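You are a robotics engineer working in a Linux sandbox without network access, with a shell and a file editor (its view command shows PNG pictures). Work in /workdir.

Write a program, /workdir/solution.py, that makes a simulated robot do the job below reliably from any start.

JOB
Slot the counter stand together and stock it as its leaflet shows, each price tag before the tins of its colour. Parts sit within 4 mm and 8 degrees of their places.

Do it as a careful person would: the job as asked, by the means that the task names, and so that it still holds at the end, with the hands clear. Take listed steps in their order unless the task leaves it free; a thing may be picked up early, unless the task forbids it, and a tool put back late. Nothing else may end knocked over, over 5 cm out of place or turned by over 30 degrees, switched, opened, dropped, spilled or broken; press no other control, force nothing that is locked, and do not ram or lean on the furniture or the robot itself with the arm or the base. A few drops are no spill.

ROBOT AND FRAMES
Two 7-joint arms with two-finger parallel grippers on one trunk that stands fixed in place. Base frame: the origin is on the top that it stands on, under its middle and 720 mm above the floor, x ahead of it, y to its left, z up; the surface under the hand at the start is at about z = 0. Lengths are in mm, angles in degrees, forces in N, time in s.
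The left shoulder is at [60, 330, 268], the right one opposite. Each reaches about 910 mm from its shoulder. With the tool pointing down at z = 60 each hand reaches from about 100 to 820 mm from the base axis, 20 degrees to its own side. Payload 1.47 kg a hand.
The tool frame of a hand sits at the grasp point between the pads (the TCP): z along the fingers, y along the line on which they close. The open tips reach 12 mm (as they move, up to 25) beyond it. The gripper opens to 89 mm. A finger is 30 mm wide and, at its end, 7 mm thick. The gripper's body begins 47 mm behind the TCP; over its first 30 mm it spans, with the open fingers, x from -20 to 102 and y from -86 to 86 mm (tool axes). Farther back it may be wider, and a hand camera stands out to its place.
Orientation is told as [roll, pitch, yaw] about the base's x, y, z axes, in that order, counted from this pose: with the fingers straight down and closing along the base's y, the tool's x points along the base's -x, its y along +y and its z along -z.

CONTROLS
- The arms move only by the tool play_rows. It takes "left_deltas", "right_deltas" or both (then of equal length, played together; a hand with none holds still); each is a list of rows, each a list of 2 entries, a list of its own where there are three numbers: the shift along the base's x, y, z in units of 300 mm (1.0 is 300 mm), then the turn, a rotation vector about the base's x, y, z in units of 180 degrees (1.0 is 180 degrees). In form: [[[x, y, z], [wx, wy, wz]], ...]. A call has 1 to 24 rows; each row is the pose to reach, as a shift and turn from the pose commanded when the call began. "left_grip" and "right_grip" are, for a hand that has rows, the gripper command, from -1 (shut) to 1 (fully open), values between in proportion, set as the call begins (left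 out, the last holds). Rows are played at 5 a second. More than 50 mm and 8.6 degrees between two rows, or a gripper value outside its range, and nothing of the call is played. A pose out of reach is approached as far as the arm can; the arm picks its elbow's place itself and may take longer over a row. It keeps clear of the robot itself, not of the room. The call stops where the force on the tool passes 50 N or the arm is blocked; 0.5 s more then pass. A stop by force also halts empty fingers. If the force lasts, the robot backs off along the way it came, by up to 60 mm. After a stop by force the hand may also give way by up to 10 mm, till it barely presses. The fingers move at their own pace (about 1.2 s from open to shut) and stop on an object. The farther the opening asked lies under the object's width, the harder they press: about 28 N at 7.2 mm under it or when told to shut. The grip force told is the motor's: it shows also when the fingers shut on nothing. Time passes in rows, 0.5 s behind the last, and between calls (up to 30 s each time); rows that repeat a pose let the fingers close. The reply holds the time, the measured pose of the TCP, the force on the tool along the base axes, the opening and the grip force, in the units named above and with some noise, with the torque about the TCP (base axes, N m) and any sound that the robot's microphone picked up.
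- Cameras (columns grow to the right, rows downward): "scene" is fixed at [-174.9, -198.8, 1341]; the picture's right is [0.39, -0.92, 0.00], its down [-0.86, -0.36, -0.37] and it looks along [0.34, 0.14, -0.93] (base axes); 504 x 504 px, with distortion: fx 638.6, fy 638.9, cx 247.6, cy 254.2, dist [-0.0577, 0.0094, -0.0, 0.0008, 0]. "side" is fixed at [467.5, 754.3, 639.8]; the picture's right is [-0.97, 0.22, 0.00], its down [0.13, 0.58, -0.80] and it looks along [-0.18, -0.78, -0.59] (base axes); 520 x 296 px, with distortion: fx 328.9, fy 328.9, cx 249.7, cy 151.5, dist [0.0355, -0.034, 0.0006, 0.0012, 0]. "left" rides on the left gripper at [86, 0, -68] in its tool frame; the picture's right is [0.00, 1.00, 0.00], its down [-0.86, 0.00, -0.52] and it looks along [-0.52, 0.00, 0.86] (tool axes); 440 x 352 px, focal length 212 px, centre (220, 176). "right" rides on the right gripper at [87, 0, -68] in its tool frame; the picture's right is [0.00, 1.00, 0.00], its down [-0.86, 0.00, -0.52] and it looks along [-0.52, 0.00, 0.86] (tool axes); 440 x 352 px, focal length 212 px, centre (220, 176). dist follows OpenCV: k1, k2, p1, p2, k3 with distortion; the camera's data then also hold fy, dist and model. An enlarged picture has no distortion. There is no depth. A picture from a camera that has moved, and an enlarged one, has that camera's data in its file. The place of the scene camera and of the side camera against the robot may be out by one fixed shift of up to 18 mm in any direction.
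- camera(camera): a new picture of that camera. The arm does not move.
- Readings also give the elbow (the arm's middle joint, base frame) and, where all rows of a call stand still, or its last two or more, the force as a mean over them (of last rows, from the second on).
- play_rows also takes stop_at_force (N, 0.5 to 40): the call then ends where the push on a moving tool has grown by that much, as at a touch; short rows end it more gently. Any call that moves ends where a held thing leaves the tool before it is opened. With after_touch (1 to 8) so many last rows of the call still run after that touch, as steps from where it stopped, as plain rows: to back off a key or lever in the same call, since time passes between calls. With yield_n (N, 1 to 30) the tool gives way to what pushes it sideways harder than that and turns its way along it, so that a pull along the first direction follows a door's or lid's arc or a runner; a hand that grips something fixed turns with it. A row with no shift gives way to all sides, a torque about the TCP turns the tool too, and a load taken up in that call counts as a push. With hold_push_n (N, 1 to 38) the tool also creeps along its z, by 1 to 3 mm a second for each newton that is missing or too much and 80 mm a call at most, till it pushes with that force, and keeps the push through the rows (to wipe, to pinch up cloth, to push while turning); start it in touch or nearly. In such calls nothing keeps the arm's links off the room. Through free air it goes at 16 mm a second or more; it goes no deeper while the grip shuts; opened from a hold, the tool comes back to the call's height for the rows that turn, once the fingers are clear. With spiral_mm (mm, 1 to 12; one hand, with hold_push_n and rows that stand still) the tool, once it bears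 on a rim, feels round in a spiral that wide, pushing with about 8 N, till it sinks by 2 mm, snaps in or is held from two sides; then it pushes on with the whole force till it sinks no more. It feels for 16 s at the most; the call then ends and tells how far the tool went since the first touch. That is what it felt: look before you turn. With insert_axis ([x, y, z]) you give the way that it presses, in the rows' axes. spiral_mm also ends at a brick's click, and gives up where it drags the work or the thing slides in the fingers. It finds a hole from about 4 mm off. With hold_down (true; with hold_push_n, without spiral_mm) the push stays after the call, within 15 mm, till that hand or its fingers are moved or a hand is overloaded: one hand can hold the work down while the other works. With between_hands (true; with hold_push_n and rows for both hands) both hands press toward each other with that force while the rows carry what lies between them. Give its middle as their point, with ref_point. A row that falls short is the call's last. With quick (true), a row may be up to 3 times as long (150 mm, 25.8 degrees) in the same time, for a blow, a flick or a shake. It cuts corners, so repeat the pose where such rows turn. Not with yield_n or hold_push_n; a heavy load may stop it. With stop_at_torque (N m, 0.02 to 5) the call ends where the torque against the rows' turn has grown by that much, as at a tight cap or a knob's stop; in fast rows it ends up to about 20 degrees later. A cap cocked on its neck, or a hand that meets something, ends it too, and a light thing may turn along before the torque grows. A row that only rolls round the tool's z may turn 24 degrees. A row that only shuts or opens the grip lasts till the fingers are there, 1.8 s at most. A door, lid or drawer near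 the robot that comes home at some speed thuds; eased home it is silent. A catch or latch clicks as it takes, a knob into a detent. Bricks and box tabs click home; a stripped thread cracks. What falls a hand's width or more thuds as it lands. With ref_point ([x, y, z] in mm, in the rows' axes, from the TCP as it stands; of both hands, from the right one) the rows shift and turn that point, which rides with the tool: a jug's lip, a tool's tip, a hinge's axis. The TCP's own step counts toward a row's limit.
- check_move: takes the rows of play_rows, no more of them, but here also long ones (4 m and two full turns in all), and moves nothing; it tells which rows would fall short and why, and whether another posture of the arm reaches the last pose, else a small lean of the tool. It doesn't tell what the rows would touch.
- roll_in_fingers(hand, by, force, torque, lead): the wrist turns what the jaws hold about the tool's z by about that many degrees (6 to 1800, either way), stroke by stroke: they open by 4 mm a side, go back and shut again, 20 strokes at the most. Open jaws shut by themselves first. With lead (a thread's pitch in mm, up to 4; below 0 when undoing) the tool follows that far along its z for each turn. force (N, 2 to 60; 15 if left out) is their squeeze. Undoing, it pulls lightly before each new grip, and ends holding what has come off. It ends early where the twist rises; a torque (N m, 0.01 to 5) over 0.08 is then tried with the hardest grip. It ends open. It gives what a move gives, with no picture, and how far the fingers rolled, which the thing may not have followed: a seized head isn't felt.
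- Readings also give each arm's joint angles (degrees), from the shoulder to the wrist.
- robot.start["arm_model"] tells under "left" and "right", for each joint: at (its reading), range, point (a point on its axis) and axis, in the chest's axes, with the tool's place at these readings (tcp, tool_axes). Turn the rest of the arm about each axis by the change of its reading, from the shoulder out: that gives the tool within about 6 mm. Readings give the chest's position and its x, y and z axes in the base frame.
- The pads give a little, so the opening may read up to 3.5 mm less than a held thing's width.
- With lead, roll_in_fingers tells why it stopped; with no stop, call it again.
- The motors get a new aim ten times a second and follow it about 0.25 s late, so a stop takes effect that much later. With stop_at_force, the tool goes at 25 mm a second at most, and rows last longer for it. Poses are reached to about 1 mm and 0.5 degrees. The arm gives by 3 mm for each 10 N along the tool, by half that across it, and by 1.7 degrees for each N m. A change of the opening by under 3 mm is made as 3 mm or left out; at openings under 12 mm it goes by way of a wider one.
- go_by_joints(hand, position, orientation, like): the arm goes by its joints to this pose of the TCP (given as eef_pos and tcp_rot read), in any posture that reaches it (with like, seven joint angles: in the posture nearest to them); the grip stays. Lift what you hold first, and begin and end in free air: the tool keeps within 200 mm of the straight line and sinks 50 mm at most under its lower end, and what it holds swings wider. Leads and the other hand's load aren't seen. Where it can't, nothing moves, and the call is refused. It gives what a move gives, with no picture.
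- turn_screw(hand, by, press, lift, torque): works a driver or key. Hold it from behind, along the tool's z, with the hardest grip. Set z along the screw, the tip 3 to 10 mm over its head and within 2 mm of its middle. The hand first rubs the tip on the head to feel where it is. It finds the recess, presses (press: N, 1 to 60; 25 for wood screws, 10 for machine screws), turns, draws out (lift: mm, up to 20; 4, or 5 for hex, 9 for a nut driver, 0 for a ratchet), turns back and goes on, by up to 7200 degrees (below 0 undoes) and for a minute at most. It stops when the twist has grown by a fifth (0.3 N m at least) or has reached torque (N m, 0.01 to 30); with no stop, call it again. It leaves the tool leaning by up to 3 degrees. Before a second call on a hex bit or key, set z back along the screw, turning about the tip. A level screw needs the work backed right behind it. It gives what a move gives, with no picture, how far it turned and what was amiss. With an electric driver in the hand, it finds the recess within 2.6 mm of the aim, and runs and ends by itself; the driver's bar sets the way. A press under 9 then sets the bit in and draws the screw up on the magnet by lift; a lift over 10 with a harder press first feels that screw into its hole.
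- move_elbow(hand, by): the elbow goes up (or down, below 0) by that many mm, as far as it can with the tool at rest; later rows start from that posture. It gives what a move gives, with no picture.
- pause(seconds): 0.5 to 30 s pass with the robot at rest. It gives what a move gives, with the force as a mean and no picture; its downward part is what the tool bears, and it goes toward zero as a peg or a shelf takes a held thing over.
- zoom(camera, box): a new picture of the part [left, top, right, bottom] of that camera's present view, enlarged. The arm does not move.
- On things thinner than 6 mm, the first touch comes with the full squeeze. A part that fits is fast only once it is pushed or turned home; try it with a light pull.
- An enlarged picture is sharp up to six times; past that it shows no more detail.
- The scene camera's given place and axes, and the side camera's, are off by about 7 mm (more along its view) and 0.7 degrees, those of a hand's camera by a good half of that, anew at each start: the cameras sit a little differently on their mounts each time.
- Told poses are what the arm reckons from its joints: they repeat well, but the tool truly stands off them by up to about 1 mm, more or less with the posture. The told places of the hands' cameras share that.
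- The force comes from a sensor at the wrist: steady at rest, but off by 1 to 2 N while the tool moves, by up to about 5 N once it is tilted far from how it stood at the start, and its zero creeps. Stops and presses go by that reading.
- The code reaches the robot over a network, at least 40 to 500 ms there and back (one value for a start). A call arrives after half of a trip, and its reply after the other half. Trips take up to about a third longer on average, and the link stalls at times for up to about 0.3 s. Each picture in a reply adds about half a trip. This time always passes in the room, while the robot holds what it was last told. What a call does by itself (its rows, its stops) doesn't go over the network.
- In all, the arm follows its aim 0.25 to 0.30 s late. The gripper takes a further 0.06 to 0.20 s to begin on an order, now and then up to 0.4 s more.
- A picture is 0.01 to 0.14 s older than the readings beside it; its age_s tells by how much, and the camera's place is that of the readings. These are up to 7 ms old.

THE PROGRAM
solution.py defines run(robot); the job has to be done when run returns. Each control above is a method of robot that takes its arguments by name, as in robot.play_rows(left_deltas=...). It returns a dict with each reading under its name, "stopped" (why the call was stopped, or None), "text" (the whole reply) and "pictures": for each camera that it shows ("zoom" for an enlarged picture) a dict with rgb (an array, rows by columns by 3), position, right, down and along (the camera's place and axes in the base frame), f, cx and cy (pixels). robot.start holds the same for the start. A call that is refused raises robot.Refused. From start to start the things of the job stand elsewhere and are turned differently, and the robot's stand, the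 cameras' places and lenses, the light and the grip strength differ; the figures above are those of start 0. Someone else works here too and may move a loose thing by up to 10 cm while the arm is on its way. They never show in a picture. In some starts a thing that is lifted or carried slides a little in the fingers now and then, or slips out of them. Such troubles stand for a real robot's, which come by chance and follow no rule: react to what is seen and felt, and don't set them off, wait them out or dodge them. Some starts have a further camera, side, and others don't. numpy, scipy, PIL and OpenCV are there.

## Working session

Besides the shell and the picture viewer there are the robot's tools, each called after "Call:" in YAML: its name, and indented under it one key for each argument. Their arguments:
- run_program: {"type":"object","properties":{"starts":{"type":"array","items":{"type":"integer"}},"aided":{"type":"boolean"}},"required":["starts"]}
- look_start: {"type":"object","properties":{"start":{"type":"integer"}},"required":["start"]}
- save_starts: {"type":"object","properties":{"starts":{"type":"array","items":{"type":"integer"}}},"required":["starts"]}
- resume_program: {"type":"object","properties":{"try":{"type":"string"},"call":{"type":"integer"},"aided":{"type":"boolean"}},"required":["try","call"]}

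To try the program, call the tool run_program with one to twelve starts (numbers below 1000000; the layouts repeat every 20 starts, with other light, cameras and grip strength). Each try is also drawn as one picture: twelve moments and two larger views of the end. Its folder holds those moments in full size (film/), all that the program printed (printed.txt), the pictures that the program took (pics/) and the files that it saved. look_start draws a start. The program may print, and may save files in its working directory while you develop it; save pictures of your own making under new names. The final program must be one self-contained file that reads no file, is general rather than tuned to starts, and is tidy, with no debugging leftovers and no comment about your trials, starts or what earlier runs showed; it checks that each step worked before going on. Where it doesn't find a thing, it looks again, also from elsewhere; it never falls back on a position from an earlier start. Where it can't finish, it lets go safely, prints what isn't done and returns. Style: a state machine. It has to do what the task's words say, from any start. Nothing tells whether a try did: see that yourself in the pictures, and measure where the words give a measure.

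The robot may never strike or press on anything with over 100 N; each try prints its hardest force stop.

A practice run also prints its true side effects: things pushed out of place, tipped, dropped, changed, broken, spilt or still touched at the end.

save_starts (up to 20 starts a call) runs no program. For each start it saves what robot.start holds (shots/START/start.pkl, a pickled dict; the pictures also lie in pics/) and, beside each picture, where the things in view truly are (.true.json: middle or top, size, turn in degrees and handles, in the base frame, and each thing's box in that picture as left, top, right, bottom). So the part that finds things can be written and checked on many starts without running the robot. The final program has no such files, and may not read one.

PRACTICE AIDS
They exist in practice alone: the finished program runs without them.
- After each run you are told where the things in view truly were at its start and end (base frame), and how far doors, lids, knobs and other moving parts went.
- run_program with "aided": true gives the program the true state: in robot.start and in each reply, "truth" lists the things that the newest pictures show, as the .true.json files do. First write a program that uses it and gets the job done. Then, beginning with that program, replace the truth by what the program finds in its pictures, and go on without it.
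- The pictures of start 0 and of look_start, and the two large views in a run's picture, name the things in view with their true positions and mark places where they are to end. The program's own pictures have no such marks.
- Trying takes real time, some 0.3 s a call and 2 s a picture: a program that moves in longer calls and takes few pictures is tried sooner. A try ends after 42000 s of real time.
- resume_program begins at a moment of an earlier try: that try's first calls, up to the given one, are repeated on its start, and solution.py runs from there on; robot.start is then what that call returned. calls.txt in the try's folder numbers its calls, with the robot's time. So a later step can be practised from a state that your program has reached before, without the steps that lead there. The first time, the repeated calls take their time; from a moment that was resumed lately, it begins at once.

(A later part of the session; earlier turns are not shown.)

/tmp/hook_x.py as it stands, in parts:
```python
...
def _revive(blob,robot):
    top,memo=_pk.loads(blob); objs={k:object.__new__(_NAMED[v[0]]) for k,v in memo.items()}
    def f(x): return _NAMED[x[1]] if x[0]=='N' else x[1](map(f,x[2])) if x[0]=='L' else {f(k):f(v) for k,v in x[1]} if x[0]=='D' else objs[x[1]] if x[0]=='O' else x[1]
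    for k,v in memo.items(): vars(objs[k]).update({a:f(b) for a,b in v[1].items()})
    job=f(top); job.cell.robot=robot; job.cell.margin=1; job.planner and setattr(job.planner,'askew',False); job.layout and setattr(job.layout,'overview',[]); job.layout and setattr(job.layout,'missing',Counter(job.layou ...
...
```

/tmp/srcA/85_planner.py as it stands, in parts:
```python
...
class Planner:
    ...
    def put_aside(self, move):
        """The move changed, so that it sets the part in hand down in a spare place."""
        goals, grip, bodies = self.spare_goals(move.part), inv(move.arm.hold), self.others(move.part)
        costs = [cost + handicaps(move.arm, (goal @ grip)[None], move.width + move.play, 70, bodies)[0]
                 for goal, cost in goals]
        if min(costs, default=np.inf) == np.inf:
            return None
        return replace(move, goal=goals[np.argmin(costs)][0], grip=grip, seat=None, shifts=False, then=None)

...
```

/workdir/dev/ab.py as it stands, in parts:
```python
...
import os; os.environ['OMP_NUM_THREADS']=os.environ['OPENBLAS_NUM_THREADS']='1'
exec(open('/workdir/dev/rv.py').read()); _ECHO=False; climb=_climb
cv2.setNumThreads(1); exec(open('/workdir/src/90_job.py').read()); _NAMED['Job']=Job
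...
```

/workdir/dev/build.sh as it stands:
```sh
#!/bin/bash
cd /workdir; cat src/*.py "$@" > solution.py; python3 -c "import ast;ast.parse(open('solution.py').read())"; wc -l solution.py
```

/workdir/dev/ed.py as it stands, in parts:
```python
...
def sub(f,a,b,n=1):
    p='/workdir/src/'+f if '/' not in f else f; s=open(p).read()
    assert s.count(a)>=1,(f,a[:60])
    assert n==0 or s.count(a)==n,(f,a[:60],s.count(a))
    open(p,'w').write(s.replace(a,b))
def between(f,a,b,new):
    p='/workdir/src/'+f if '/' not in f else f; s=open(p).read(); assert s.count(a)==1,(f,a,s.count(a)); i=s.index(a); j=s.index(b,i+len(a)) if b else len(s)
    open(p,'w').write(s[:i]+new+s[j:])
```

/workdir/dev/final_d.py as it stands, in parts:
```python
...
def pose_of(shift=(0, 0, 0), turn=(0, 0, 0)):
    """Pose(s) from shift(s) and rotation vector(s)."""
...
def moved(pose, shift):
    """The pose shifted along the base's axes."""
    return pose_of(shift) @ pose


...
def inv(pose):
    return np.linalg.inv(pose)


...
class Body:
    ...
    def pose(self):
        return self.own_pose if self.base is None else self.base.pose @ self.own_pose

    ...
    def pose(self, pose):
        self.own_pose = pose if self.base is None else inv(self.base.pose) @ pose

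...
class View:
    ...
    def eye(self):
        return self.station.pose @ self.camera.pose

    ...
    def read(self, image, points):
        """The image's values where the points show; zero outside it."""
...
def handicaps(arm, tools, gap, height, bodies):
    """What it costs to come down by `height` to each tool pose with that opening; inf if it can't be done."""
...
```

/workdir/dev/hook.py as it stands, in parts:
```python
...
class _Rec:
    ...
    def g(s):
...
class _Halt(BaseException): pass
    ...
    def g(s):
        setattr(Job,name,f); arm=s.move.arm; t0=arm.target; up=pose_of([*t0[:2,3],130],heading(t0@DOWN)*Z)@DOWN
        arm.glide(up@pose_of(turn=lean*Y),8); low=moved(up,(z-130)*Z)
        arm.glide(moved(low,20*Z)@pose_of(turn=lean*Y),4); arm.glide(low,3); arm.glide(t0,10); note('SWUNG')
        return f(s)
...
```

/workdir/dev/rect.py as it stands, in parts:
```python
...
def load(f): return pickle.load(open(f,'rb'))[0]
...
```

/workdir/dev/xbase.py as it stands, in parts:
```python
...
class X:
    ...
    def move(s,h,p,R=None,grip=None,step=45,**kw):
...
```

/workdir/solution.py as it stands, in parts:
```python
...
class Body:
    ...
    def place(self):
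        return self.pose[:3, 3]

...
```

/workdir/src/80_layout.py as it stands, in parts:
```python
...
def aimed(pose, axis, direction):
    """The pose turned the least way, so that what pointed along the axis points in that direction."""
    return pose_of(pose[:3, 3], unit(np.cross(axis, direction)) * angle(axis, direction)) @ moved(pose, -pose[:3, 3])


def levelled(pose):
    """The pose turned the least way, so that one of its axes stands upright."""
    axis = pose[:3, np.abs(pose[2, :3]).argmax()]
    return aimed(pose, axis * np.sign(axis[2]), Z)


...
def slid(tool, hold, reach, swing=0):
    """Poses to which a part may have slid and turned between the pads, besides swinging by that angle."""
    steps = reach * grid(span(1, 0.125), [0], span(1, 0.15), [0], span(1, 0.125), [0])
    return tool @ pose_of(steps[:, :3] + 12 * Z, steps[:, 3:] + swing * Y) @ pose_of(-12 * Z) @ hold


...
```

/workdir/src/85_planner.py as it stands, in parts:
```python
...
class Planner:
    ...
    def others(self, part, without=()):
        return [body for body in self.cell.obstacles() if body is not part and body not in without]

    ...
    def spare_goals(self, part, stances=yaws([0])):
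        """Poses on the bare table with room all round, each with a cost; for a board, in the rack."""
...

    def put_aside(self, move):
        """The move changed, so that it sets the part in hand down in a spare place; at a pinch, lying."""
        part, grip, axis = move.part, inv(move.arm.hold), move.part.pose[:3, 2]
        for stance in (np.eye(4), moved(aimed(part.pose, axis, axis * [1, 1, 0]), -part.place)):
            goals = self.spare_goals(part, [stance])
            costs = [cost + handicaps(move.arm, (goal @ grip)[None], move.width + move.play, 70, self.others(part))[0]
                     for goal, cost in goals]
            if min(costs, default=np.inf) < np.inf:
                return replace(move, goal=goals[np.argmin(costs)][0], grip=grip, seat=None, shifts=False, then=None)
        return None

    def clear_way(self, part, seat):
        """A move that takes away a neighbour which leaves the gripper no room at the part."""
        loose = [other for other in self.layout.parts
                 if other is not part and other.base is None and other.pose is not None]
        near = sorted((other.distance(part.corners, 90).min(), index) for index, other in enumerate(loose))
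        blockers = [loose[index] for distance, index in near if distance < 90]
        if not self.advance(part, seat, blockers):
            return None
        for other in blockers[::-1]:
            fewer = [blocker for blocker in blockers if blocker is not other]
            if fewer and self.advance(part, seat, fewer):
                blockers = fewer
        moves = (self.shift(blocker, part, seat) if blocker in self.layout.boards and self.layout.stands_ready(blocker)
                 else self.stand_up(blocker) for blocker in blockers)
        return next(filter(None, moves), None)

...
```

View /workdir/my/m.png

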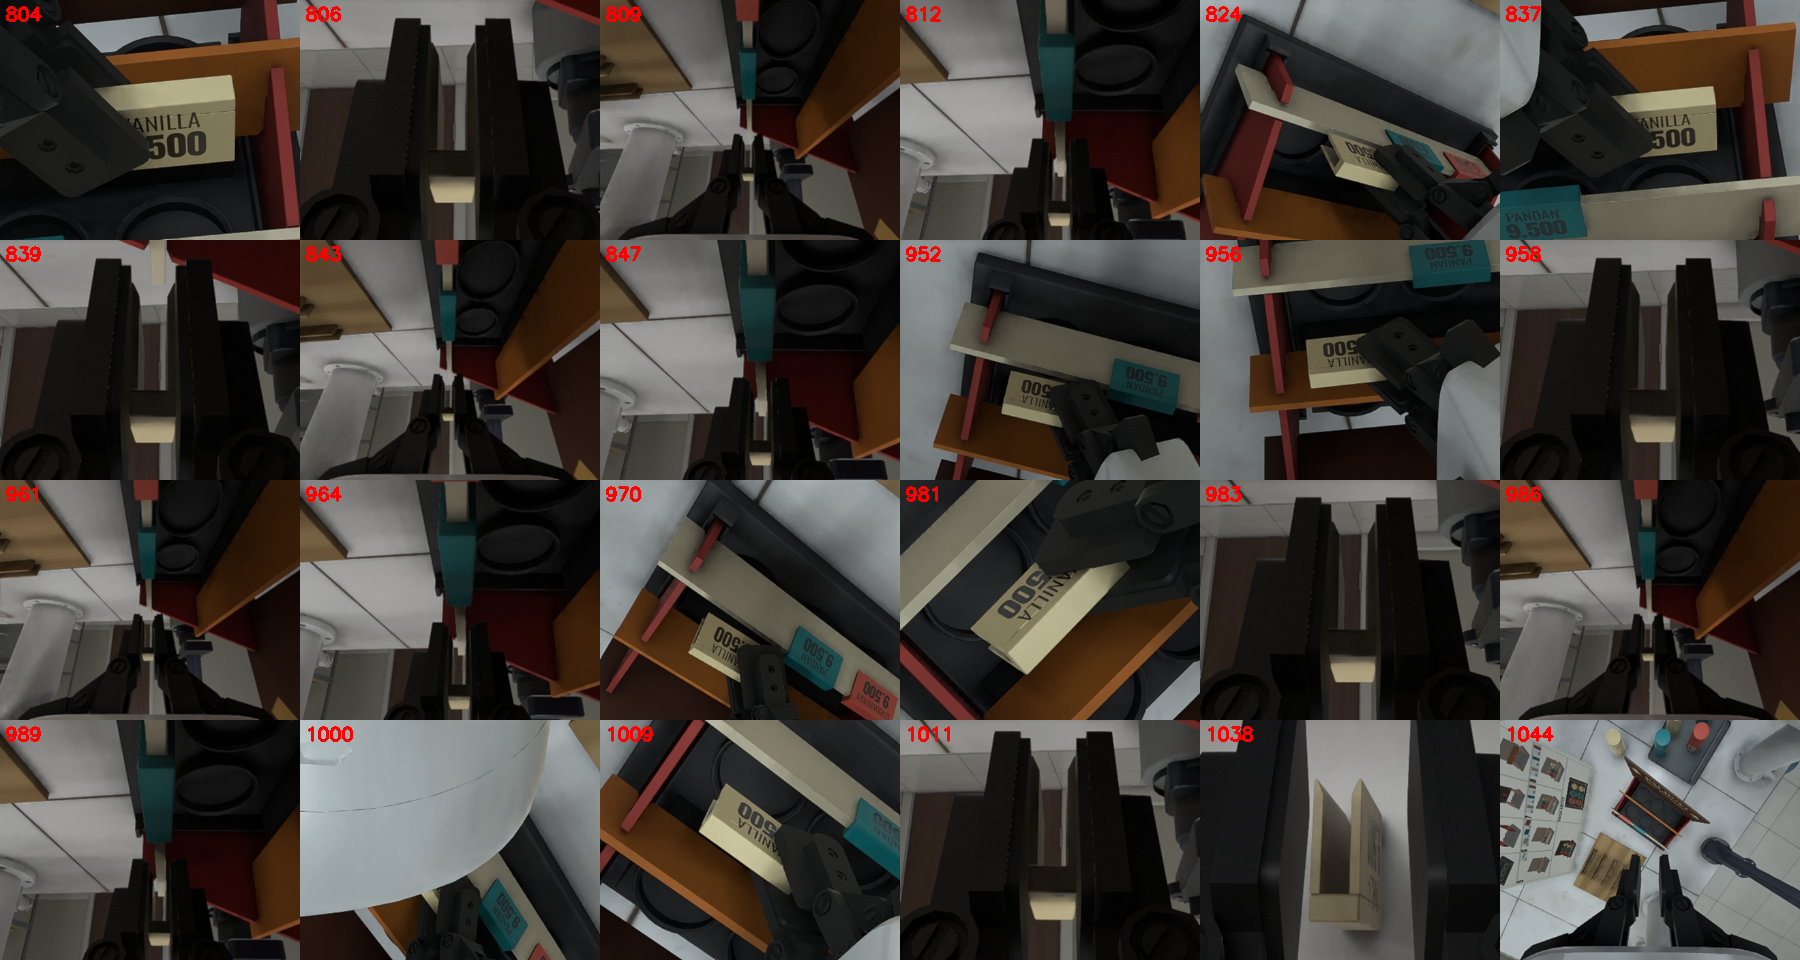

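```bash
cd /workdir; python3 - <<'E'
exec(open('dev/ed.py').read())
between('src/85_planner.py','    def put_aside(self, move):','    def clear_way(','''    def put_aside(self, move):
        """The move changed, so that it sets the part in hand down in a spare place; at a pinch, not upright."""
        part, grip = move.part, inv(move.arm.hold)
        stances = [*pose_of(turn=np.outer((0, 90, -90), grip[:3, 1])), moved(levelled(part.pose), -part.place)]
        for drop, some in itertools.product((0, 10), (stances[:1], stances[1:])):
            goals = self.spare_goals(part, some)
            tools = moved(np.reshape([goal for goal, _ in goals], (-1, 4, 4)) @ grip, drop * Z)
            costs = [cost for _, cost in goals] + handicaps(move.arm, tools, move.width + move.play, 70,
                                                            self.others(part))
            if costs.min(initial=np.inf) < np.inf:
                return replace(move, goal=goals[costs.argmin()][0], grip=grip, seat=None, shifts=False, then=None)
        return None

''')
E
cat dev/ed.py; sed -n '/def put_aside/,/def clear_way/p' src/85_planner.py; cat dev/lib.py | head -20; ls -d runs/07*; python3 - <<'E'
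import pickle
J=pickle.load(open('/workdir/runs/077_start513/jobs.pkl','rb'))
print([(i,j[0]) for i,j in enumerate(J) if j[0] in('aim',)])
E
```

```text
import sys
def sub(f,a,b,n=1):
    p='/workdir/src/'+f if '/' not in f else f; s=open(p).read()
    assert s.count(a)>=1,(f,a[:60])
    assert n==0 or s.count(a)==n,(f,a[:60],s.count(a))
    open(p,'w').write(s.replace(a,b))
def between(f,a,b,new):
    p='/workdir/src/'+f if '/' not in f else f; s=open(p).read(); assert s.count(a)==1,(f,a,s.count(a)); i=s.index(a); j=s.index(b,i+len(a)) if b else len(s)
    open(p,'w').write(s[:i]+new+s[j:])
    def put_aside(self, move):
        """The move changed, so that it sets the part in hand down in a spare place; at a pinch, not upright."""
        part, grip = move.part, inv(move.arm.hold)
        stances = [*pose_of(turn=np.outer((0, 90, -90), grip[:3, 1])), moved(levelled(part.pose), -part.place)]
        for drop, some in itertools.product((0, 10), (stances[:1], stances[1:])):
            goals = self.spare_goals(part, some)
            tools = moved(np.reshape([goal for goal, _ in goals], (-1, 4, 4)) @ grip, drop * Z)
            costs = [cost for _, cost in goals] + handicaps(move.arm, tools, move.width + move.play, 70,
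                                                            self.others(part))
            if costs.min(initial=np.inf) < np.inf:
                return replace(move, goal=goals[costs.argmin()][0], grip=grip, seat=None, shifts=False, then=None)
        return None

    def clear_way(self, part, seat):
import glob,pickle,sys,time,os
sys.path.insert(0,'/workdir/dev')
from rect import stack
for f in sorted(glob.glob('/workdir/src/*.py')): exec(compile(open(f).read(),f,'exec'))
np.set_printoptions(suppress=True,precision=2,linewidth=170)
def six(p): return np.r_[p[:3,3],turn_of(p)]
def overlay(view,shown,bodies,w=800,gamma=.7,crop=None):
    im=(255*(np.clip(view.rgb,0,255)/255)**gamma).astype(np.uint8); o=np.zeros(2)
    if crop is not None:
        px=view.pixels(crop); lo=np.clip(px.min(0)-10,0,view.size-20).astype(int); hi=np.clip(px.max(0)+10,lo+20,view.size).astype(int); im=im[lo[1]:hi[1],lo[0]:hi[0]]; o=lo
    s=w/max(im.shape[:2]); im=cv2.resize(im,None,fx=s,fy=s,interpolation=cv2.INTER_CUBIC if s>1 else cv2.INTER_AREA)
    for b in shown:
        d,_,ok=view.match(b,bodies,0.8)
        for p,k in zip((view.pixels(apply(b.pose,d))-o+.5)*s-.5,ok): cv2.circle(im,tuple(int(v) for v in np.rint(p*8)),6,(0,255,0) if k else (255,0,255),-1,cv2.LINE_AA,3)
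    return im
def tpose(t,z=None): return pose_of([*t['centre'][:2],t['centre'][2] if z is None else z],[0,0,t['yaw']])
import json
def support(views, body, bodies):
    """What shares of the body's edges and of its skin the views bear out, and what share they see."""
    edges = np.concatenate([view.match(body, bodies, 0.8)[2] for view in views])
runs/070_start204
runs/071_start203
runs/072_start204
runs/073_start505
runs/073_start507
runs/073_start511
runs/074_start502
runs/074_start508
runs/074_start510
runs/075_start502
runs/076_start502
runs/076_start510
runs/077_start513
runs/077_start514
runs/077_start517
runs/078_start500
runs/078_start515
runs/078_start518
[(7, 'aim'), (23, 'aim'), (32, 'aim'), (41, 'aim'), (44, 'aim'), (53, 'aim'), (71, 'aim'), (89, 'aim'), (98, 'aim'), (107, 'aim'), (116, 'aim'), (125, 'aim'), (134, 'aim'), (143, 'aim'), (152, 'aim')]
```

```bash
cd /workdir; cat > /tmp/t.py <<'E'
exec(open('/workdir/dev/rv.py').read())
def old(self, move):
        part, grip, axis = move.part, inv(move.arm.hold), move.part.pose[:3, 2]
        for stance in (np.eye(4), moved(aimed(part.pose, axis, axis * [1, 1, 0]), -part.place)):
            goals = self.spare_goals(part, [stance])
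            if not goals: continue
            costs = [c for _,c in goals] + handicaps(move.arm, np.array([g@grip for g,_ in goals]), move.width + move.play, 70, self.others(part))
            if min(costs, default=np.inf) < np.inf:
                return replace(move, goal=goals[np.argmin(costs)][0], grip=grip, seat=None, shifts=False, then=None)
rng=np.random.default_rng(1)
def tell(m): return '-' if m is None else 'xyz'[np.abs(m.goal[2,:3]).argmax()]
for st in (7,41,53,71,89,98,107,116,152):
    job=_revive(pickle.load(open('runs/077_start513/jobs.pkl','rb'))[st][2],None); mv=job.move; arm=mv.arm; h=arm.hold; out=[]; T=0
    for k in range(16):
        P=slid(arm.tool,h,16,rng.choice([0,0,0,35,-35,70,-70])); mv.part.pose=P[rng.integers(len(P))]; arm.hold=inv(arm.tool)@mv.part.pose
        t=time.time(); n=job.planner.put_aside(mv); T=max(T,time.time()-t)
        out.append(tell(old(job.planner,mv))+tell(n))
    print(mv.part.name,' '.join(out),round(T,1))
print(handicaps(arm,moved(np.zeros((0,4,4))@h,0*Z),20,70,job.planner.others(mv.part)))
E
timeout 550 python3 /tmp/t.py
```

```text
side board zz zz zz -- zz -z zz zz zz zz -- zz zz zz zz zz 0.0
middle board -- -- -- -z zz -- -z zz zz -- -z -- -- -z -- -- 0.0
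front board zz -z zz -- zz -- zz -- zz -- -z -- -z zz zz -- 0.1
strawberry tag zz zz -z -x -x zz -z xx -z xx xx -- zz -- xx -- 0.1
pandan tag -- xx xx xx xx xx xx -- -- -x -- -x -z zz -x -z 0.1
vanilla tag -z -z -z zz -- -- xx xx -z xx zz xx zz xx zz xx 0.1
strawberry tin zz zz yy zz zz zz yy zz zz zz zz yy yy zz zz zz 0.1
pandan tin -y yy zz yy zz zz zz zz zz zz zz zz zz zz zz zz 0.1
vanilla tin zz zz yy yy zz yy zz zz zz zz zz zz zz zz zz zz 0.1
[]
```

```bash
cd /workdir; python3 - <<'E'
exec(open('dev/ed.py').read())
sub('src/85_planner.py','''        """The move changed, so that it sets the part in hand down in a spare place; at a pinch, not upright."""
''','''        """The move changed, so that it sets the part in hand down in a spare place.

        At a pinch, the part is not set upright, or the fingers touch down a little before it.
        """
''')
E
dev/build.sh; awk 'length>120' solution.py | wc -l; python3 - <<'E'
import ast,re,collections
s=open('/workdir/solution.py').read(); t=ast.parse(s)
words=collections.Counter(re.findall(r'\w+',s))
for n in ast.walk(t):
    if isinstance(n,(ast.FunctionDef,ast.ClassDef)) and words[n.name]<2: print('unused',n.name)
    if isinstance(n,ast.Name) and isinstance(n.ctx,ast.Store) and words[n.id]<2: print('unused',n.id)
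print(re.findall(r'.*\b(?:open\(|pickle|truth|imwrite).*',s))
E
cat src/30_kinematics.py
```

```text
2794 solution.py
0
[]
# -------------------------------------------------------------- kinematics

HANDS = ("left", "right")
SENSE = {"left": -1, "right": 1}
DOWN = np.diag([-1.0, 1, -1, 1])
UPPER_ARM, FOREARM, WRIST = (52.5, 0, 293), (-77.5, 0, 342.5), (-76, 0, 247)
JOINTS_LOW = np.array([-150, -100, -1, 35, -110, 18, -160])
JOINTS_HIGH = np.array([150, 100, 1, 174, 110, 150, 160])
FULL_GAP, SELF_MARGIN = 89.0, 10.0

# Balls (x, y, z, radius) that enclose the left arm's links; the right arm is its mirror image.
LINK_BALLS = {
    0: [(0, 0, -262, 66), (0, 0, -205, 52), (0, 0, -155, 52), (0, 0, -105, 58), (0, -45, -65, 58),
        (0, 0, 0, 60)],
    1: [(0, -72, 0, 62), (0, -68, 60, 52), (0, -55, 110, 54), (0, 0, 115, 58), (0, 0, 165, 54)],
    2: [(0, 0, 210, 54), (25, 0, 250, 56), (52, 0, 293, 58)],
    3: [(0, 65, 0, 56), (-35, 65, 35, 54), (-70, 50, 70, 52), (-77, 0, 75, 54), (-77, 0, 120, 48),
        (-77, 0, 165, 48)],
    4: [(0, 0, -135, 48), (0, 0, -105, 48), (0, 55, -75, 36), (0, 70, -40, 38), (0, 58, 0, 46)],
    5: [(0, 10, 0, 46), (0, -20, 0, 46), (-40, 0, -10, 50), (-76, 0, -35, 48), (-76, 0, 5, 46),
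        (-76, 0, 42, 46), (-76, 0, 82, 52)],
}


def shoulder(hand):
    return np.array([60, -330 * SENSE[hand], 268.0])


def link_poses(hand, joints):
    """Poses of the seven links for joint angles (..., 7); the last is the tool's."""
    joints = np.asarray(joints, float)
    origins = {0: shoulder(hand), 3: UPPER_ARM, 4: FOREARM, 6: WRIST}
    pose, poses = np.eye(4), []
    for index in range(7):
        axis = Y if index % 2 else SENSE[hand] * Z
        turn = joints[..., index, None] + (180 if index == 6 else 0)
        pose = pose @ pose_of(origins.get(index, (0, 0, 0)), turn * axis)
        poses.append(pose)
    return poses


def arm_balls(hand, joints):
    poses = link_poses(hand, joints)
    middles = [apply(poses[link], np.array(balls)[:, :3] * [1, -SENSE[hand], 1])
               for link, balls in LINK_BALLS.items()]
    return np.concatenate(middles, -2), np.vstack(list(LINK_BALLS.values()))[:, 3]


def wrist_reach(joints):
    """How far the wrist stands out from the shoulder's upright axis."""
    lean, slope = np.radians(joints[..., 1]), np.radians(joints[..., 1] + joints[..., 3])
    return sum(link[0] * np.cos(turn) + link[2] * np.sin(turn) for link, turn in ((UPPER_ARM, lean), (FOREARM, slope)))


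def in_range(joints):
    """Whether each posture is within the joints' ranges, with the wrist clear of the shoulder's axis."""
    return ((joints >= JOINTS_LOW) & (joints <= JOINTS_HIGH)).all(-1) & (wrist_reach(joints) > 60)


def strides(start, end):
    """Postures on the straight way, near enough to each other for the robot to find just these."""
    return np.linspace(start, end, int(np.abs((end - start) / [14, 12, 12, 14, 14, 14, 50]).max()) + 2)[1:]


def posture(hand, tools):
    """Joint angles, with the elbow on top, for tool poses (n, 4, 4); NaN if out of range."""
    along = tools[:, :3, 2]
    hub = tools[:, :3, 3] - WRIST[2] * along - shoulder(hand)
    upper, fore = norm(UPPER_ARM), norm(FOREARM)
    upper_crook, fore_crook = (np.arctan2(link[0], link[2]) for link in (UPPER_ARM, FOREARM))
    forward = unit(hub * [1, 1, 0])
    out = np.zeros_like(hub)
    for _ in range(25):
        out = unit(out + unit(forward - along * np.sum(forward * along, -1, keepdims=True)))
        wrist = hub + WRIST[0] * out
        reach = norm(wrist)
        swing = np.arctan2(wrist[:, 1], wrist[:, 0])
        rise = np.arccos(np.clip((upper**2 + reach**2 - fore**2) / (2 * upper * reach), -1, 1))
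        fold = np.arccos(np.clip((reach**2 - upper**2 - fore**2) / (2 * upper * fore), -1, 1))
        lean = np.arccos(wrist[:, 2] / reach) - rise - upper_crook
        bend = fold + upper_crook - fore_crook
        axes = Rotation.from_euler("ZY", np.column_stack([swing, lean + bend])).as_matrix()
        forward = axes[:, :, 2]
    hand_axes = np.swapaxes(axes, 1, 2) @ tools[:, :3, :3]
    twist = np.arctan2(hand_axes[:, 1, 2], hand_axes[:, 0, 2])
    nod = np.arccos(np.clip(hand_axes[:, 2, 2], -1, 1))
    roll = np.arctan2(-hand_axes[:, 2, 1], hand_axes[:, 2, 0])
    sense = SENSE[hand]
    joints = np.degrees(np.column_stack(
        [sense * swing, lean, 0 * lean, bend, sense * twist, nod, sense * roll]))
    good = in_range(joints) & (norm(link_poses(hand, joints)[-1][:, :3, 3] - tools[:, :3, 3]) < 1)
    joints[~good] = np.nan
    return joints


def tip_reach(gap):
    """How far the finger tips stand beyond the TCP at this opening."""
    return np.sqrt(54.7**2 - (gap / 2 - 9.5) ** 2) - 29.7


HOUSING = Shape([Solid(np.vstack([grid((-20, 31), (-46, 46), [-44]), grid((-23, 34), (-52, 52), [-58]),
                                  grid((-38, 38), (-46, 46), [-150])])),
                 box((-55, -28), (-18, 18), (-118, -78))], step=6)
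CAMERA_CASE = Shape([slab([(72, -78), (95, -64), (108, -84), (85, -97)], (-15, 15)),
                     slab([(34, -112), (34, -124), (84, -92), (79, -82)], (-6, 6))], step=6)


@lru_cache(maxsize=None)
def fingers(gap):
    tip, inner = tip_reach(gap), gap / 2
    knuckle_y = np.interp(gap, (0, 45, 89), (51, 70, 85))
    knuckle_z = np.interp(gap, (0, 22, 67, 89), (-33, -37, -53, -63))
    plate = [(-16, tip - 39), (-16, tip - 3), (-13, tip), (13, tip), (16, tip - 3), (16, tip - 39)]
    joint = [(inner + 2, tip - 39), (inner + 15, tip - 40), (inner + 16, tip - 50),
             (inner / 2 + 22, -48), (inner / 2 + 8, -48)]
    knuckle = [(inner + 14, tip - 42), (knuckle_y, knuckle_z), (knuckle_y, knuckle_z - 6),
               (48, knuckle_z - 26), (inner + 14, -48)]
    solids = []
    for side in (-1, 1):
        solids += [slab(plate, (side * inner, side * (inner + 6))),
                   box((-8.3, 8.3), (side * (inner + 6), side * (inner + 12.5)), (tip - 40, tip - 7.5)),
                   Solid([(x, side * y, z) for y, z in joint for x in (-16, 16)]),
                   Solid([(x, side * y, z) for y, z in knuckle for x in (-8, 8)])]
    return Shape(solids, step=2.5)


@lru_cache(maxsize=None)
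def gripper_balls(gap):
    """Small balls that cover the gripper's surface."""
    middles, radii = [], []
    for shape, cell, radius in ((fingers(gap), 4, 0.5), (HOUSING, 9, 3), (CAMERA_CASE, 9, 4)):
        _, kept = np.unique(np.floor(shape.feelers / cell), axis=0, return_index=True)
        middles.append(shape.feelers[kept])
        radii.append(np.full(len(kept), radius))
    return np.vstack(middles), np.concatenate(radii)
```

```bash
cd /workdir; cat src/40_vision.py
```

```text
# ------------------------------------------------------------------ vision

# Under white light: log(red / green) and log(blue / green), the share of both that is
# left in glare, and the greatest brightness against the table's.
COLOURS = {"strawberry": (0.95, -0.17, 0.3, 2), "pandan": (-1.2, -0.03, 0.17, 2), "vanilla": (0.12, -0.38, 0.6, 2),
           "red": (1.4, -0.2, 0.3, 1), "brown": (0.45, -0.25, 0.6, 0.6), "orange": (0.62, -1.0, 0.65, 2),
           "cream": (0.14, -0.32, 0.45, 2), "wood": (0.27, -0.6, 0.65, 1.2), "grey": (0, 0, 0.65, 0.55),
           "blue": (-0.2, 1.1, 0.5, 1), "paper": (0.02, -0.1, 0.65, 2)}
RIVALS = {"cream": (0.2, -0.33)}  # the tint of lit wood comes near that colour
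ANY_WAY = np.ones(6)
ANY_TURN = pose_of(turn=Rotation.random(600, 0).as_rotvec(degrees=True))


def told_pose(picture):
    return frame(picture["position"], picture["down"], picture["along"])


class Camera:
    """A camera; `pose` is how it truly sits against its told place."""

    def __init__(self, name, picture):
        self.name, self.pose, self.cast = name, np.eye(4), np.zeros(2)
        self.whole = View(Station(self, told_pose(picture)), picture)
        self.balance(self.whole)

    def balance(self, view):
        """Learn the colour cast from the bright, pale parts of a wide view."""
        pale = (view.brightness > 0.6) & (norm(view.chroma) < 0.4)
        if pale.any():
            self.cast = np.median(view.chroma[pale], axis=0)


class Station:
    """Where a camera stood for one or more views, and what parts of the robot were in the way."""

    def __init__(self, camera, pose, screens=()):
        self.camera, self.pose, self.screens = camera, pose, list(screens)


class View:
    """A picture, and how things in the model show in it."""

    def __init__(self, station, picture):
        self.station, self.camera = station, station.camera
        self.focal, self.centre = picture["f"], np.array([picture["cx"], picture["cy"]]) - 0.5
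        self.rgb = cv2.GaussianBlur(np.asarray(picture["rgb"], np.float32), (0, 0), 0.7)
        self.size = np.array(self.rgb.shape[1::-1])
        self.maps, self.edge_maps = {}, {}

    @property
    def eye(self):
        return self.station.pose @ self.camera.pose

    def pixels(self, points):
        local = apply(inv(self.eye), points.reshape(-1, 3)).reshape(points.shape)
        return self.centre + local[..., :2] * (self.focal / np.maximum(local[..., 2:], 1))

    def rays(self, pixels):
        """Directions through the pixels, in the camera's axes."""
        return np.column_stack([(pixels - self.centre) / self.focal, np.ones(len(pixels))])

    def pixel_size(self, points):
        return np.maximum(apply(inv(self.eye), points)[..., 2], 20) / self.focal

    def read(self, image, points):
        """The image's values where the points show; zero outside it."""
        back = inv(self.eye)
        across, down, depth = back[:3, :3] @ points.reshape(-1, 3).T + back[:3, 3:]
        scale = self.focal / np.maximum(depth, 1)
        column, row = across * scale + self.centre[0] + 0.5, down * scale + self.centre[1] + 0.5
        inside = np.flatnonzero((column > 0) & (column < self.size[0]) & (row > 0) & (row < self.size[1]))
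        values = np.zeros(depth.shape + image.shape[2:], np.float32)
        values[inside] = image[row[inside].astype(int), column[inside].astype(int)]
        return values.reshape(points.shape[:-1] + image.shape[2:])

    def sees(self, points, bodies, own=None):
        pixels = self.pixels(points)
        seen = ((pixels > 3) & (pixels < self.size - 4)).all(-1)
        for body in [*bodies, *self.station.screens]:
            if seen.any():
                seen[seen] = ~body.hides(self.eye[:3, 3], points[seen], -0.3 if body is own else 1.2)
        return seen

    # colours

    @cached_property
    def chroma(self):
        logs = np.log(self.rgb + 6)
        return logs[..., ::2] - logs[..., 1:2]

    @cached_property
    def brightness(self):
        return self.rgb.max(-1) / max(np.percentile(self.rgb[::4, ::4].max(-1), 90), 1)

    def off_tint(self, tint, palest):
        """For each pixel, how far it is from that tint, be it paler or deeper; 1 is the usual spread."""
        chroma = self.chroma - self.camera.cast
        depth = np.clip(chroma @ tint / max(np.dot(tint, tint), 1e-6), palest, 2.2)
        return norm(chroma - depth[..., None] * tint) / (0.07 + 0.17 * depth * max(norm(tint), 0.3))

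    def likeness(self, colour):
        """For each pixel, from 0 to 1, how well it has that colour, in light or in shade."""
        if colour not in self.maps:
            *tint, palest, brightest = COLOURS[colour]
            likeness = (self.brightness < brightest) / (1 + self.off_tint(tint, palest) ** 4)
            if colour in RIVALS:
                likeness *= 1 - 0.8 / (1 + (2.5 * self.off_tint(RIVALS[colour], 1)) ** 4)
            self.maps[colour] = np.float32(likeness)
        return self.maps[colour]

    def beside(self, colour):
        """For each pixel, how much an edge there speaks for a thing of that colour."""
        if ("beside", colour) not in self.maps:
            near = cv2.dilate(cv2.blur(self.likeness(colour), (3, 3)), np.ones((7, 7)))
            self.maps["beside", colour] = np.minimum(0.3 + near, 1)
        return self.maps["beside", colour]

    # edges

    @cached_property
    def slopes(self):
        """The squared colour gradient, with its direction as a doubled angle, against the grain."""
        across, down = cv2.Sobel(self.rgb, -1, 1, 0) / 8, cv2.Sobel(self.rgb, -1, 0, 1) / 8
        slopes = np.dstack([(across**2 - down**2).sum(-1), 2 * (across * down).sum(-1)])
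        return slopes / np.float32(np.clip(8 * np.percentile(norm(slopes[::3, ::3]), 35), 0.8, 12))

    @cached_property
    def crests(self):
        power = norm(self.slopes)
        return self.slopes * ((power / (cv2.dilate(power, np.ones((3, 3))) + 1e-6)) ** 3 / (power + 2))[..., None]

    def edge_map(self, colour, blur):
        """Thin edges by that colour, with their directions, spread over about `blur` pixels."""
        blur = 1.5 ** max(round(np.log(blur) / np.log(1.5)), 0)
        if (colour, blur) not in self.edge_maps:
            self.edge_maps = {key: edges for key, edges in self.edge_maps.items() if key[0] == colour}
            crests = self.crests * self.beside(colour)[..., None]
            spread = cv2.GaussianBlur(crests, (0, 0), blur) * np.float32(1.8 * blur)
            self.edge_maps[colour, blur] = np.float16(spread / np.maximum(norm(spread), 1)[..., None])
        return self.edge_maps[colour, blur]

    def outline(self, body, bodies):
        """The body's edge points in sight, their directions (camera axes) and normals in the picture."""
        into_view = inv(self.eye) @ body.pose
        dots, ways = body.shape.edges(inv(into_view)[:3, 3])
        ways = ways @ into_view[:3, :3].T
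        planes = np.cross(unit(apply(into_view, dots)), ways)
        kept = (norm(planes) > 0.2) & self.sees(apply(body.pose, dots), bodies, body)
        return dots[kept], ways[kept], unit(planes[kept, :2])

    def match(self, body, bodies, reach):
        """Edge points of the body, the sight plane of the picture's edge by each, and where there is one."""
        dots, ways, normals = self.outline(body, bodies)
        if not len(dots):
            return dots, ways, np.zeros(0, bool)
        points = apply(body.pose, dots)
        pixels, reach = self.pixels(points), np.clip(reach / self.pixel_size(points), 1.5, 40)[:, None]
        steps = span(np.ceil(reach.max()) + 1, 1)
        spots = np.float32(pixels[:, None] + steps[:, None] * normals[:, None])
        slopes = cv2.remap(self.slopes, spots, None, cv2.INTER_CUBIC)
        strength = np.sqrt(np.maximum(2 * (slopes * doubled(normals)[:, None]).sum(-1) - norm(slopes), 0))
        before, at, after = strength[:, :-2], strength[:, 1:-1], strength[:, 2:]
        offsets = steps[1:-1] + 0.5 * (after - before) / np.maximum(2 * at - before - after, 1e-6)
        merit = ((at >= before) & (at > after) & (at > 1) & (np.abs(offsets) < reach)) * at / (at + 2)
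        merit *= cv2.remap(self.beside(body.colour), spots[:, 1:-1], None, cv2.INTER_LINEAR)
        merit /= 1 + 2 * (offsets / reach) ** 2
        offset = np.take_along_axis(offsets, merit.argmax(-1)[:, None], -1)
        return dots, unit(np.cross(self.rays(pixels + offset * normals), ways)), merit.max(-1) > 0


def doubled(normals):
    return np.stack([normals[..., 0] ** 2 - normals[..., 1] ** 2, 2 * normals[..., 0] * normals[..., 1]], -1)


def thinned(count, most):
    """Indices of at most so many of `count` items, evenly spread."""
    return np.linspace(0, count - 1, min(count, most)).astype(int)


def best_of(results):
    """The (merit, pose) with the highest merit."""
    return max(results, key=lambda result: result[0])


def leverage(pose, points, normals):
    """How far a shift or turn of the pose, in its own axes, moves the points along the normals."""
    moments = np.radians(np.cross(points - pose[:3, 3], normals))
    return np.hstack([normals @ pose[:3, :3], moments @ pose[:3, :3]])


def fit(views, shown, bodies, play, reaches=(2.5, 1.5, 1, 0.7)):
    """Move things until the edges of the `shown` bodies lie on those in the views.

    `play` gives, for each body, view or camera that may move, how far it may well
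    be off in each of its own six directions.
    """
    things = list(play)
    starts, scale = [thing.pose for thing in things], np.concatenate([play[thing] for thing in things])
    state = np.zeros(len(scale))
    for reach in reaches:
        matches = [(view, body, *view.match(body, bodies, reach)) for view in views for body in shown]
        for _ in range(4):
            stiffness, pull = np.eye(len(state)), -state
            for view, body, dots, planes, found in matches:
                points, normals = apply(body.pose, dots[found]), planes[found] @ view.eye[:3, :3].T
                misses, grain = ((points - view.eye[:3, 3]) * normals).sum(-1), view.pixel_size(points)
                rows = np.zeros((len(points), len(things), 6))
                for index, thing in enumerate(things):
                    if thing is (body if body in play else body.base):
                        rows[:, index] = leverage(thing.pose, points, normals)
                    elif thing in (view.station, view.camera):
                        rows[:, index] = -leverage(view.eye, points, normals)
                rows = rows.reshape(len(points), len(state)) * scale
                weights = (1 + (misses / np.maximum(0.6 * reach, grain)) ** 2) ** -2 / (0.5 + 2 * grain**2)
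                stiffness, pull = stiffness + rows.T * weights @ rows, pull - rows.T @ (weights * misses)
            state = state + np.linalg.solve(stiffness, pull)
            for thing, start, step in zip(things, starts, (state * scale).reshape(-1, 6)):
                thing.pose = start @ pose_of(step[:3], step[3:])


def evidence(views, body, bodies, poses, blur):
    """How well the edges, and how well the colour, bear out each of the poses near the body's own."""
    total, weight = np.zeros((2, len(poses))), 0.1
    for view in views:
        dots, _, normals = view.outline(body, bodies)
        skin = body.shape.skin[view.sees(apply(body.pose, body.shape.skin), bodies, body)]
        if len(dots) and len(skin):
            some, share = thinned(len(dots), 200), min(4 * len(dots) / len(body.shape.dots), 1)
            edges = view.edge_map(body.colour, blur / view.pixel_size(body.place))
            edges = view.read(edges, apply(poses, dots[some]))
            colour = view.read(view.likeness(body.colour), apply(poses, skin[thinned(len(skin), 80)]))
            total += share * np.array([(edges * doubled(normals[some])).sum(-1).mean(-1), colour.mean(-1)])
            weight += share
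    return total / weight


def merit_of(views, body, bodies):
    """From 0 to 1, how plainly the views show the body where the model has it."""
    return np.sqrt(max(evidence(views, body, bodies, body.pose[None], 0.6).prod(), 0))


def upside_down(views, tin, bodies):
    """Whether the model has the tin's coloured lid where the views show its bare bottom."""
    votes = 0
    for view, end in itertools.product(views, (-1, 1)):
        points = apply(tin.pose, circle(0, 0, end * TIN_HEIGHT / 2, TIN_RADIUS / 2))
        if angle(view.eye[:3, 3] - points[0], end * tin.pose[:3, 2]) < 75:
            votes += end * (view.read(view.likeness(tin.colour), points[view.sees(points, bodies, tin)]) - 0.2).sum()
    return votes < -2


def share_in_sight(views, body, bodies):
    return sum(len(view.outline(body, bodies)[0]) for view in views) / len(body.shape.dots)


def scan(views, body, bodies, poses, blur):
    """Put the body in the one of the poses that best suits the views."""
    body.pose = poses[evidence(views, body, bodies, poses, blur).mean(0).argmax()]


def shunt(views, board, bodies, play):
    """Shift a board along its length if its ends and slots show there; its long edges fit anywhere."""
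    start, shifts = board.pose, span(100, 1)
    views = [view for view in views if abs(unit(view.eye[:3, 3] - board.place) @ start[:3, 1]) > 0.25]
    edges = evidence(views, board, bodies, start @ pose_of(np.outer(shifts, X)), 0.7)[0]
    peaks = edges[4:-4] - np.maximum(edges[:-8], edges[8:])
    shift = shifts[4 + peaks.argmax()]
    if peaks.max() > 0.012 and abs(shift) > 1.5:
        before = merit_of(views, board, bodies)
        board.pose = start @ pose_of(shift * X)
        fit(views, [board], bodies, {board: play / 2}, (2, 1))
        if merit_of(views, board, bodies) < before + 0.01:
            board.pose = start


def climb(views, body, bodies, play, rounds=6):
    """Move the body, within about its play, to where it best suits the views; returns its merit there."""
    chance, size = np.random.default_rng(0), norm(body.shape.high - body.shape.low) / 2
    start, state = body.pose, np.zeros(6)
    for turn in range(rounds):
        states = state + chance.normal(size=(300, 6)) * np.linspace(0, 1, 300)[:, None] ** 0.6 * 0.62**turn
        poses = start @ pose_of(*np.split(states * play, 2, axis=1))
        blur = max(0.3 * 0.62**turn * max(*play[:3], size * np.radians(max(play[3:]))), 0.5)
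        best = (evidence(views, body, bodies, poses, blur).mean(0) - 0.002 * (states**2) @ (play > 0)).argmax()
        body.pose, state = poses[best], states[best]
    fit(views, [body], bodies, {body: play / 2}, (2, 1))
    if body.shape in CROSS.values():
        shunt(views, body, bodies, play)
    return merit_of(views, body, bodies)


def open_pixels(view, body, bodies, height):
    """1 for each pixel where the body could show at that height, and not be taken for a like one."""
    others = [other for other in bodies if other is not body]
    alike = [other for other in others if other.colour and (other.shape is not RACK or body.shape in (TIN, TAG))
             and norm(np.subtract(COLOURS[other.colour], COLOURS[body.colour])[:2]) < 0.5
             and (other.colour == "grey") == (body.colour == "grey")]
    columns, rows = (np.arange(1.5, size, 4) for size in view.size)
    eye, rays = view.eye[:3, 3], view.rays(grid(rows, columns)[:, ::-1]) @ view.eye[:3, :3].T
    rays *= (height - eye[2]) / np.minimum(rays[:, 2:], -0.1)
    free = view.sees(eye + rays, others)
    for other in alike:
        free &= ~other.hides(eye, eye + 2 * rays, 2)
    return cv2.resize(np.float32(free).reshape(len(rows), -1), tuple(view.size), interpolation=cv2.INTER_NEAREST)


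def search(views, body, bodies, places, turns, play, tries=4, sunk=5):
    """Put the body where it best suits the views, from among the places and turns; returns its merit.

    It may seem to be `sunk` so far into the table or into other things.
    """
    shape, chance, others = body.shape, np.random.default_rng(0), [other for other in bodies if other is not body]
    marks, some = shape.skin[thinned(len(shape.skin), 40)], thinned(len(shape.dots), 90)
    masks = [open_pixels(view, body, bodies, places[:, 2].mean() + 2) for view in views]
    maps = [np.dstack([mask * view.likeness(body.colour), mask]) for view, mask in zip(views, masks)]

    def coloured(points):
        hits, counts = sum(view.read(image, points).mean(-2) for view, image in zip(views, maps)).T
        return hits / (counts + 0.5)

    def buried(poses):
        points = apply(poses, marks)
        return (np.min([points[..., 2], *(other.distance(points, 0) for other in others)], 0) < -sunk).mean(-1)

    def rated(poses):
        dots, ends = apply(poses, shape.dots[some]), apply(poses, shape.dots[some] + shape.ways[some])
        hits = counts = 0
        for view, mask in zip(views, masks):
            edges = view.edge_map(body.colour, 0.35 * max(play[:3]) / view.pixel_size(dots[0, 0])) * mask[..., None]
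            hits -= (view.read(edges, dots) * doubled(unit(view.pixels(ends) - view.pixels(dots)))).sum(-1).mean(-1)
            counts += view.read(mask, dots).mean(-1)
        return coloured(apply(poses, marks)) + 1.5 * hits / (counts + 0.5) - 3 * buried(poses)

    cloud = chance.permutation(apply(turns, marks).reshape(-1, 3))[:32]
    places = places[np.argsort(-coloured(places[:, None] + 0.8 * cloud))[:max(16000 // len(turns), 100)]]
    poses = paired(pose_of(places), turns)
    poses = poses[np.argsort(-coloured(apply(poses, marks)))[:5000]]
    scores, results = rated(poses), []
    for turn, count in enumerate((300, 200, 150, 100, 60, 40, 30, 20) if turns is ANY_TURN else ()):
        steps = chance.normal(size=(count, 3000 // count, 6)) * play * 0.85**turn
        steps[:, 0] = 0
        poses = poses[np.argsort(-scores)[:count], None] @ pose_of(steps[..., :3], steps[..., 3:])
        scores = rated(poses.reshape(-1, 4, 4)).reshape(count, -1)
        poses, scores = poses[range(count), scores.argmax(-1)], scores.max(-1)
    spots, sidesteps = apply(poses, marks), pose_of(play[:3] * grid(span(4, 0.4), span(3, 0.4), [0]))
    for last in [False] * tries + [True]:
        body.pose = best_of(results)[1] if last else poses[scores.argmax()]
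        if last:
            scan(views, body, [*others, body], body.pose @ sidesteps, 0.3 * play[1])
        scores[norm(spots - spots[scores.argmax()]).mean(-1) < 2 * max(play[:3])] = -1
        merit = climb(views, body, [*others, body], play) - 2 * buried(body.pose)
        taken = any(other.colour == body.colour and other.distance(body.place[None])[0] < 3 for other in others)
        results.append((0 if taken else merit, body.pose))
    merit, body.pose = best_of(results)
    return merit


def read_plan_view(views, leaflet, bodies, poses):
    """Put the leaflet where its picture from above shows best; returns the flavours' order and a score."""
    def spots(xs, ys):
        return apply(poses @ PLAN_VIEW, PLAN_SCALE * grid(xs, ys, [0]))

    discs, dark = spots((-RING_X, 0, RING_X), (-RING_Y, RING_Y)), spots((-93, -31, 31, 93), (-78, -48, 18, 48, 80))
    tints, darkness, weight = 0, 0, 0.3
    for view in views:
        seen = view.read(open_pixels(view, leaflet, bodies, 45), discs).min(-1)
        likeness = np.dstack([cv2.blur(view.likeness(flavour), (3, 3)) for flavour in FLAVOURS])
        tints = tints + seen[:, None, None] * view.read(likeness, discs)
        darkness = darkness + seen * (view.read(view.brightness, dark) < 0.5).mean(-1)
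        weight = weight + seen
    columns = (tints / weight[:, None, None]).reshape(-1, 3, 2, 3).min(2)
    orders = list(itertools.permutations(range(3)))
    scores = np.array([(columns[:, range(3), order].prod(-1) * darkness / weight) ** 0.25 for order in orders])
    order, best = np.unravel_index(scores.argmax(), scores.shape)
    leaflet.pose = poses[best]
    return [FLAVOURS[index] for index in orders[order]], scores.max()
```

```bash
cd /workdir; cp solution.py dev/final_e.py; cp -r src dev/src_bak_e; md5sum solution.py
```

```text
c978c2c8e8030110bd6ea88f517cf5dc  solution.py
```

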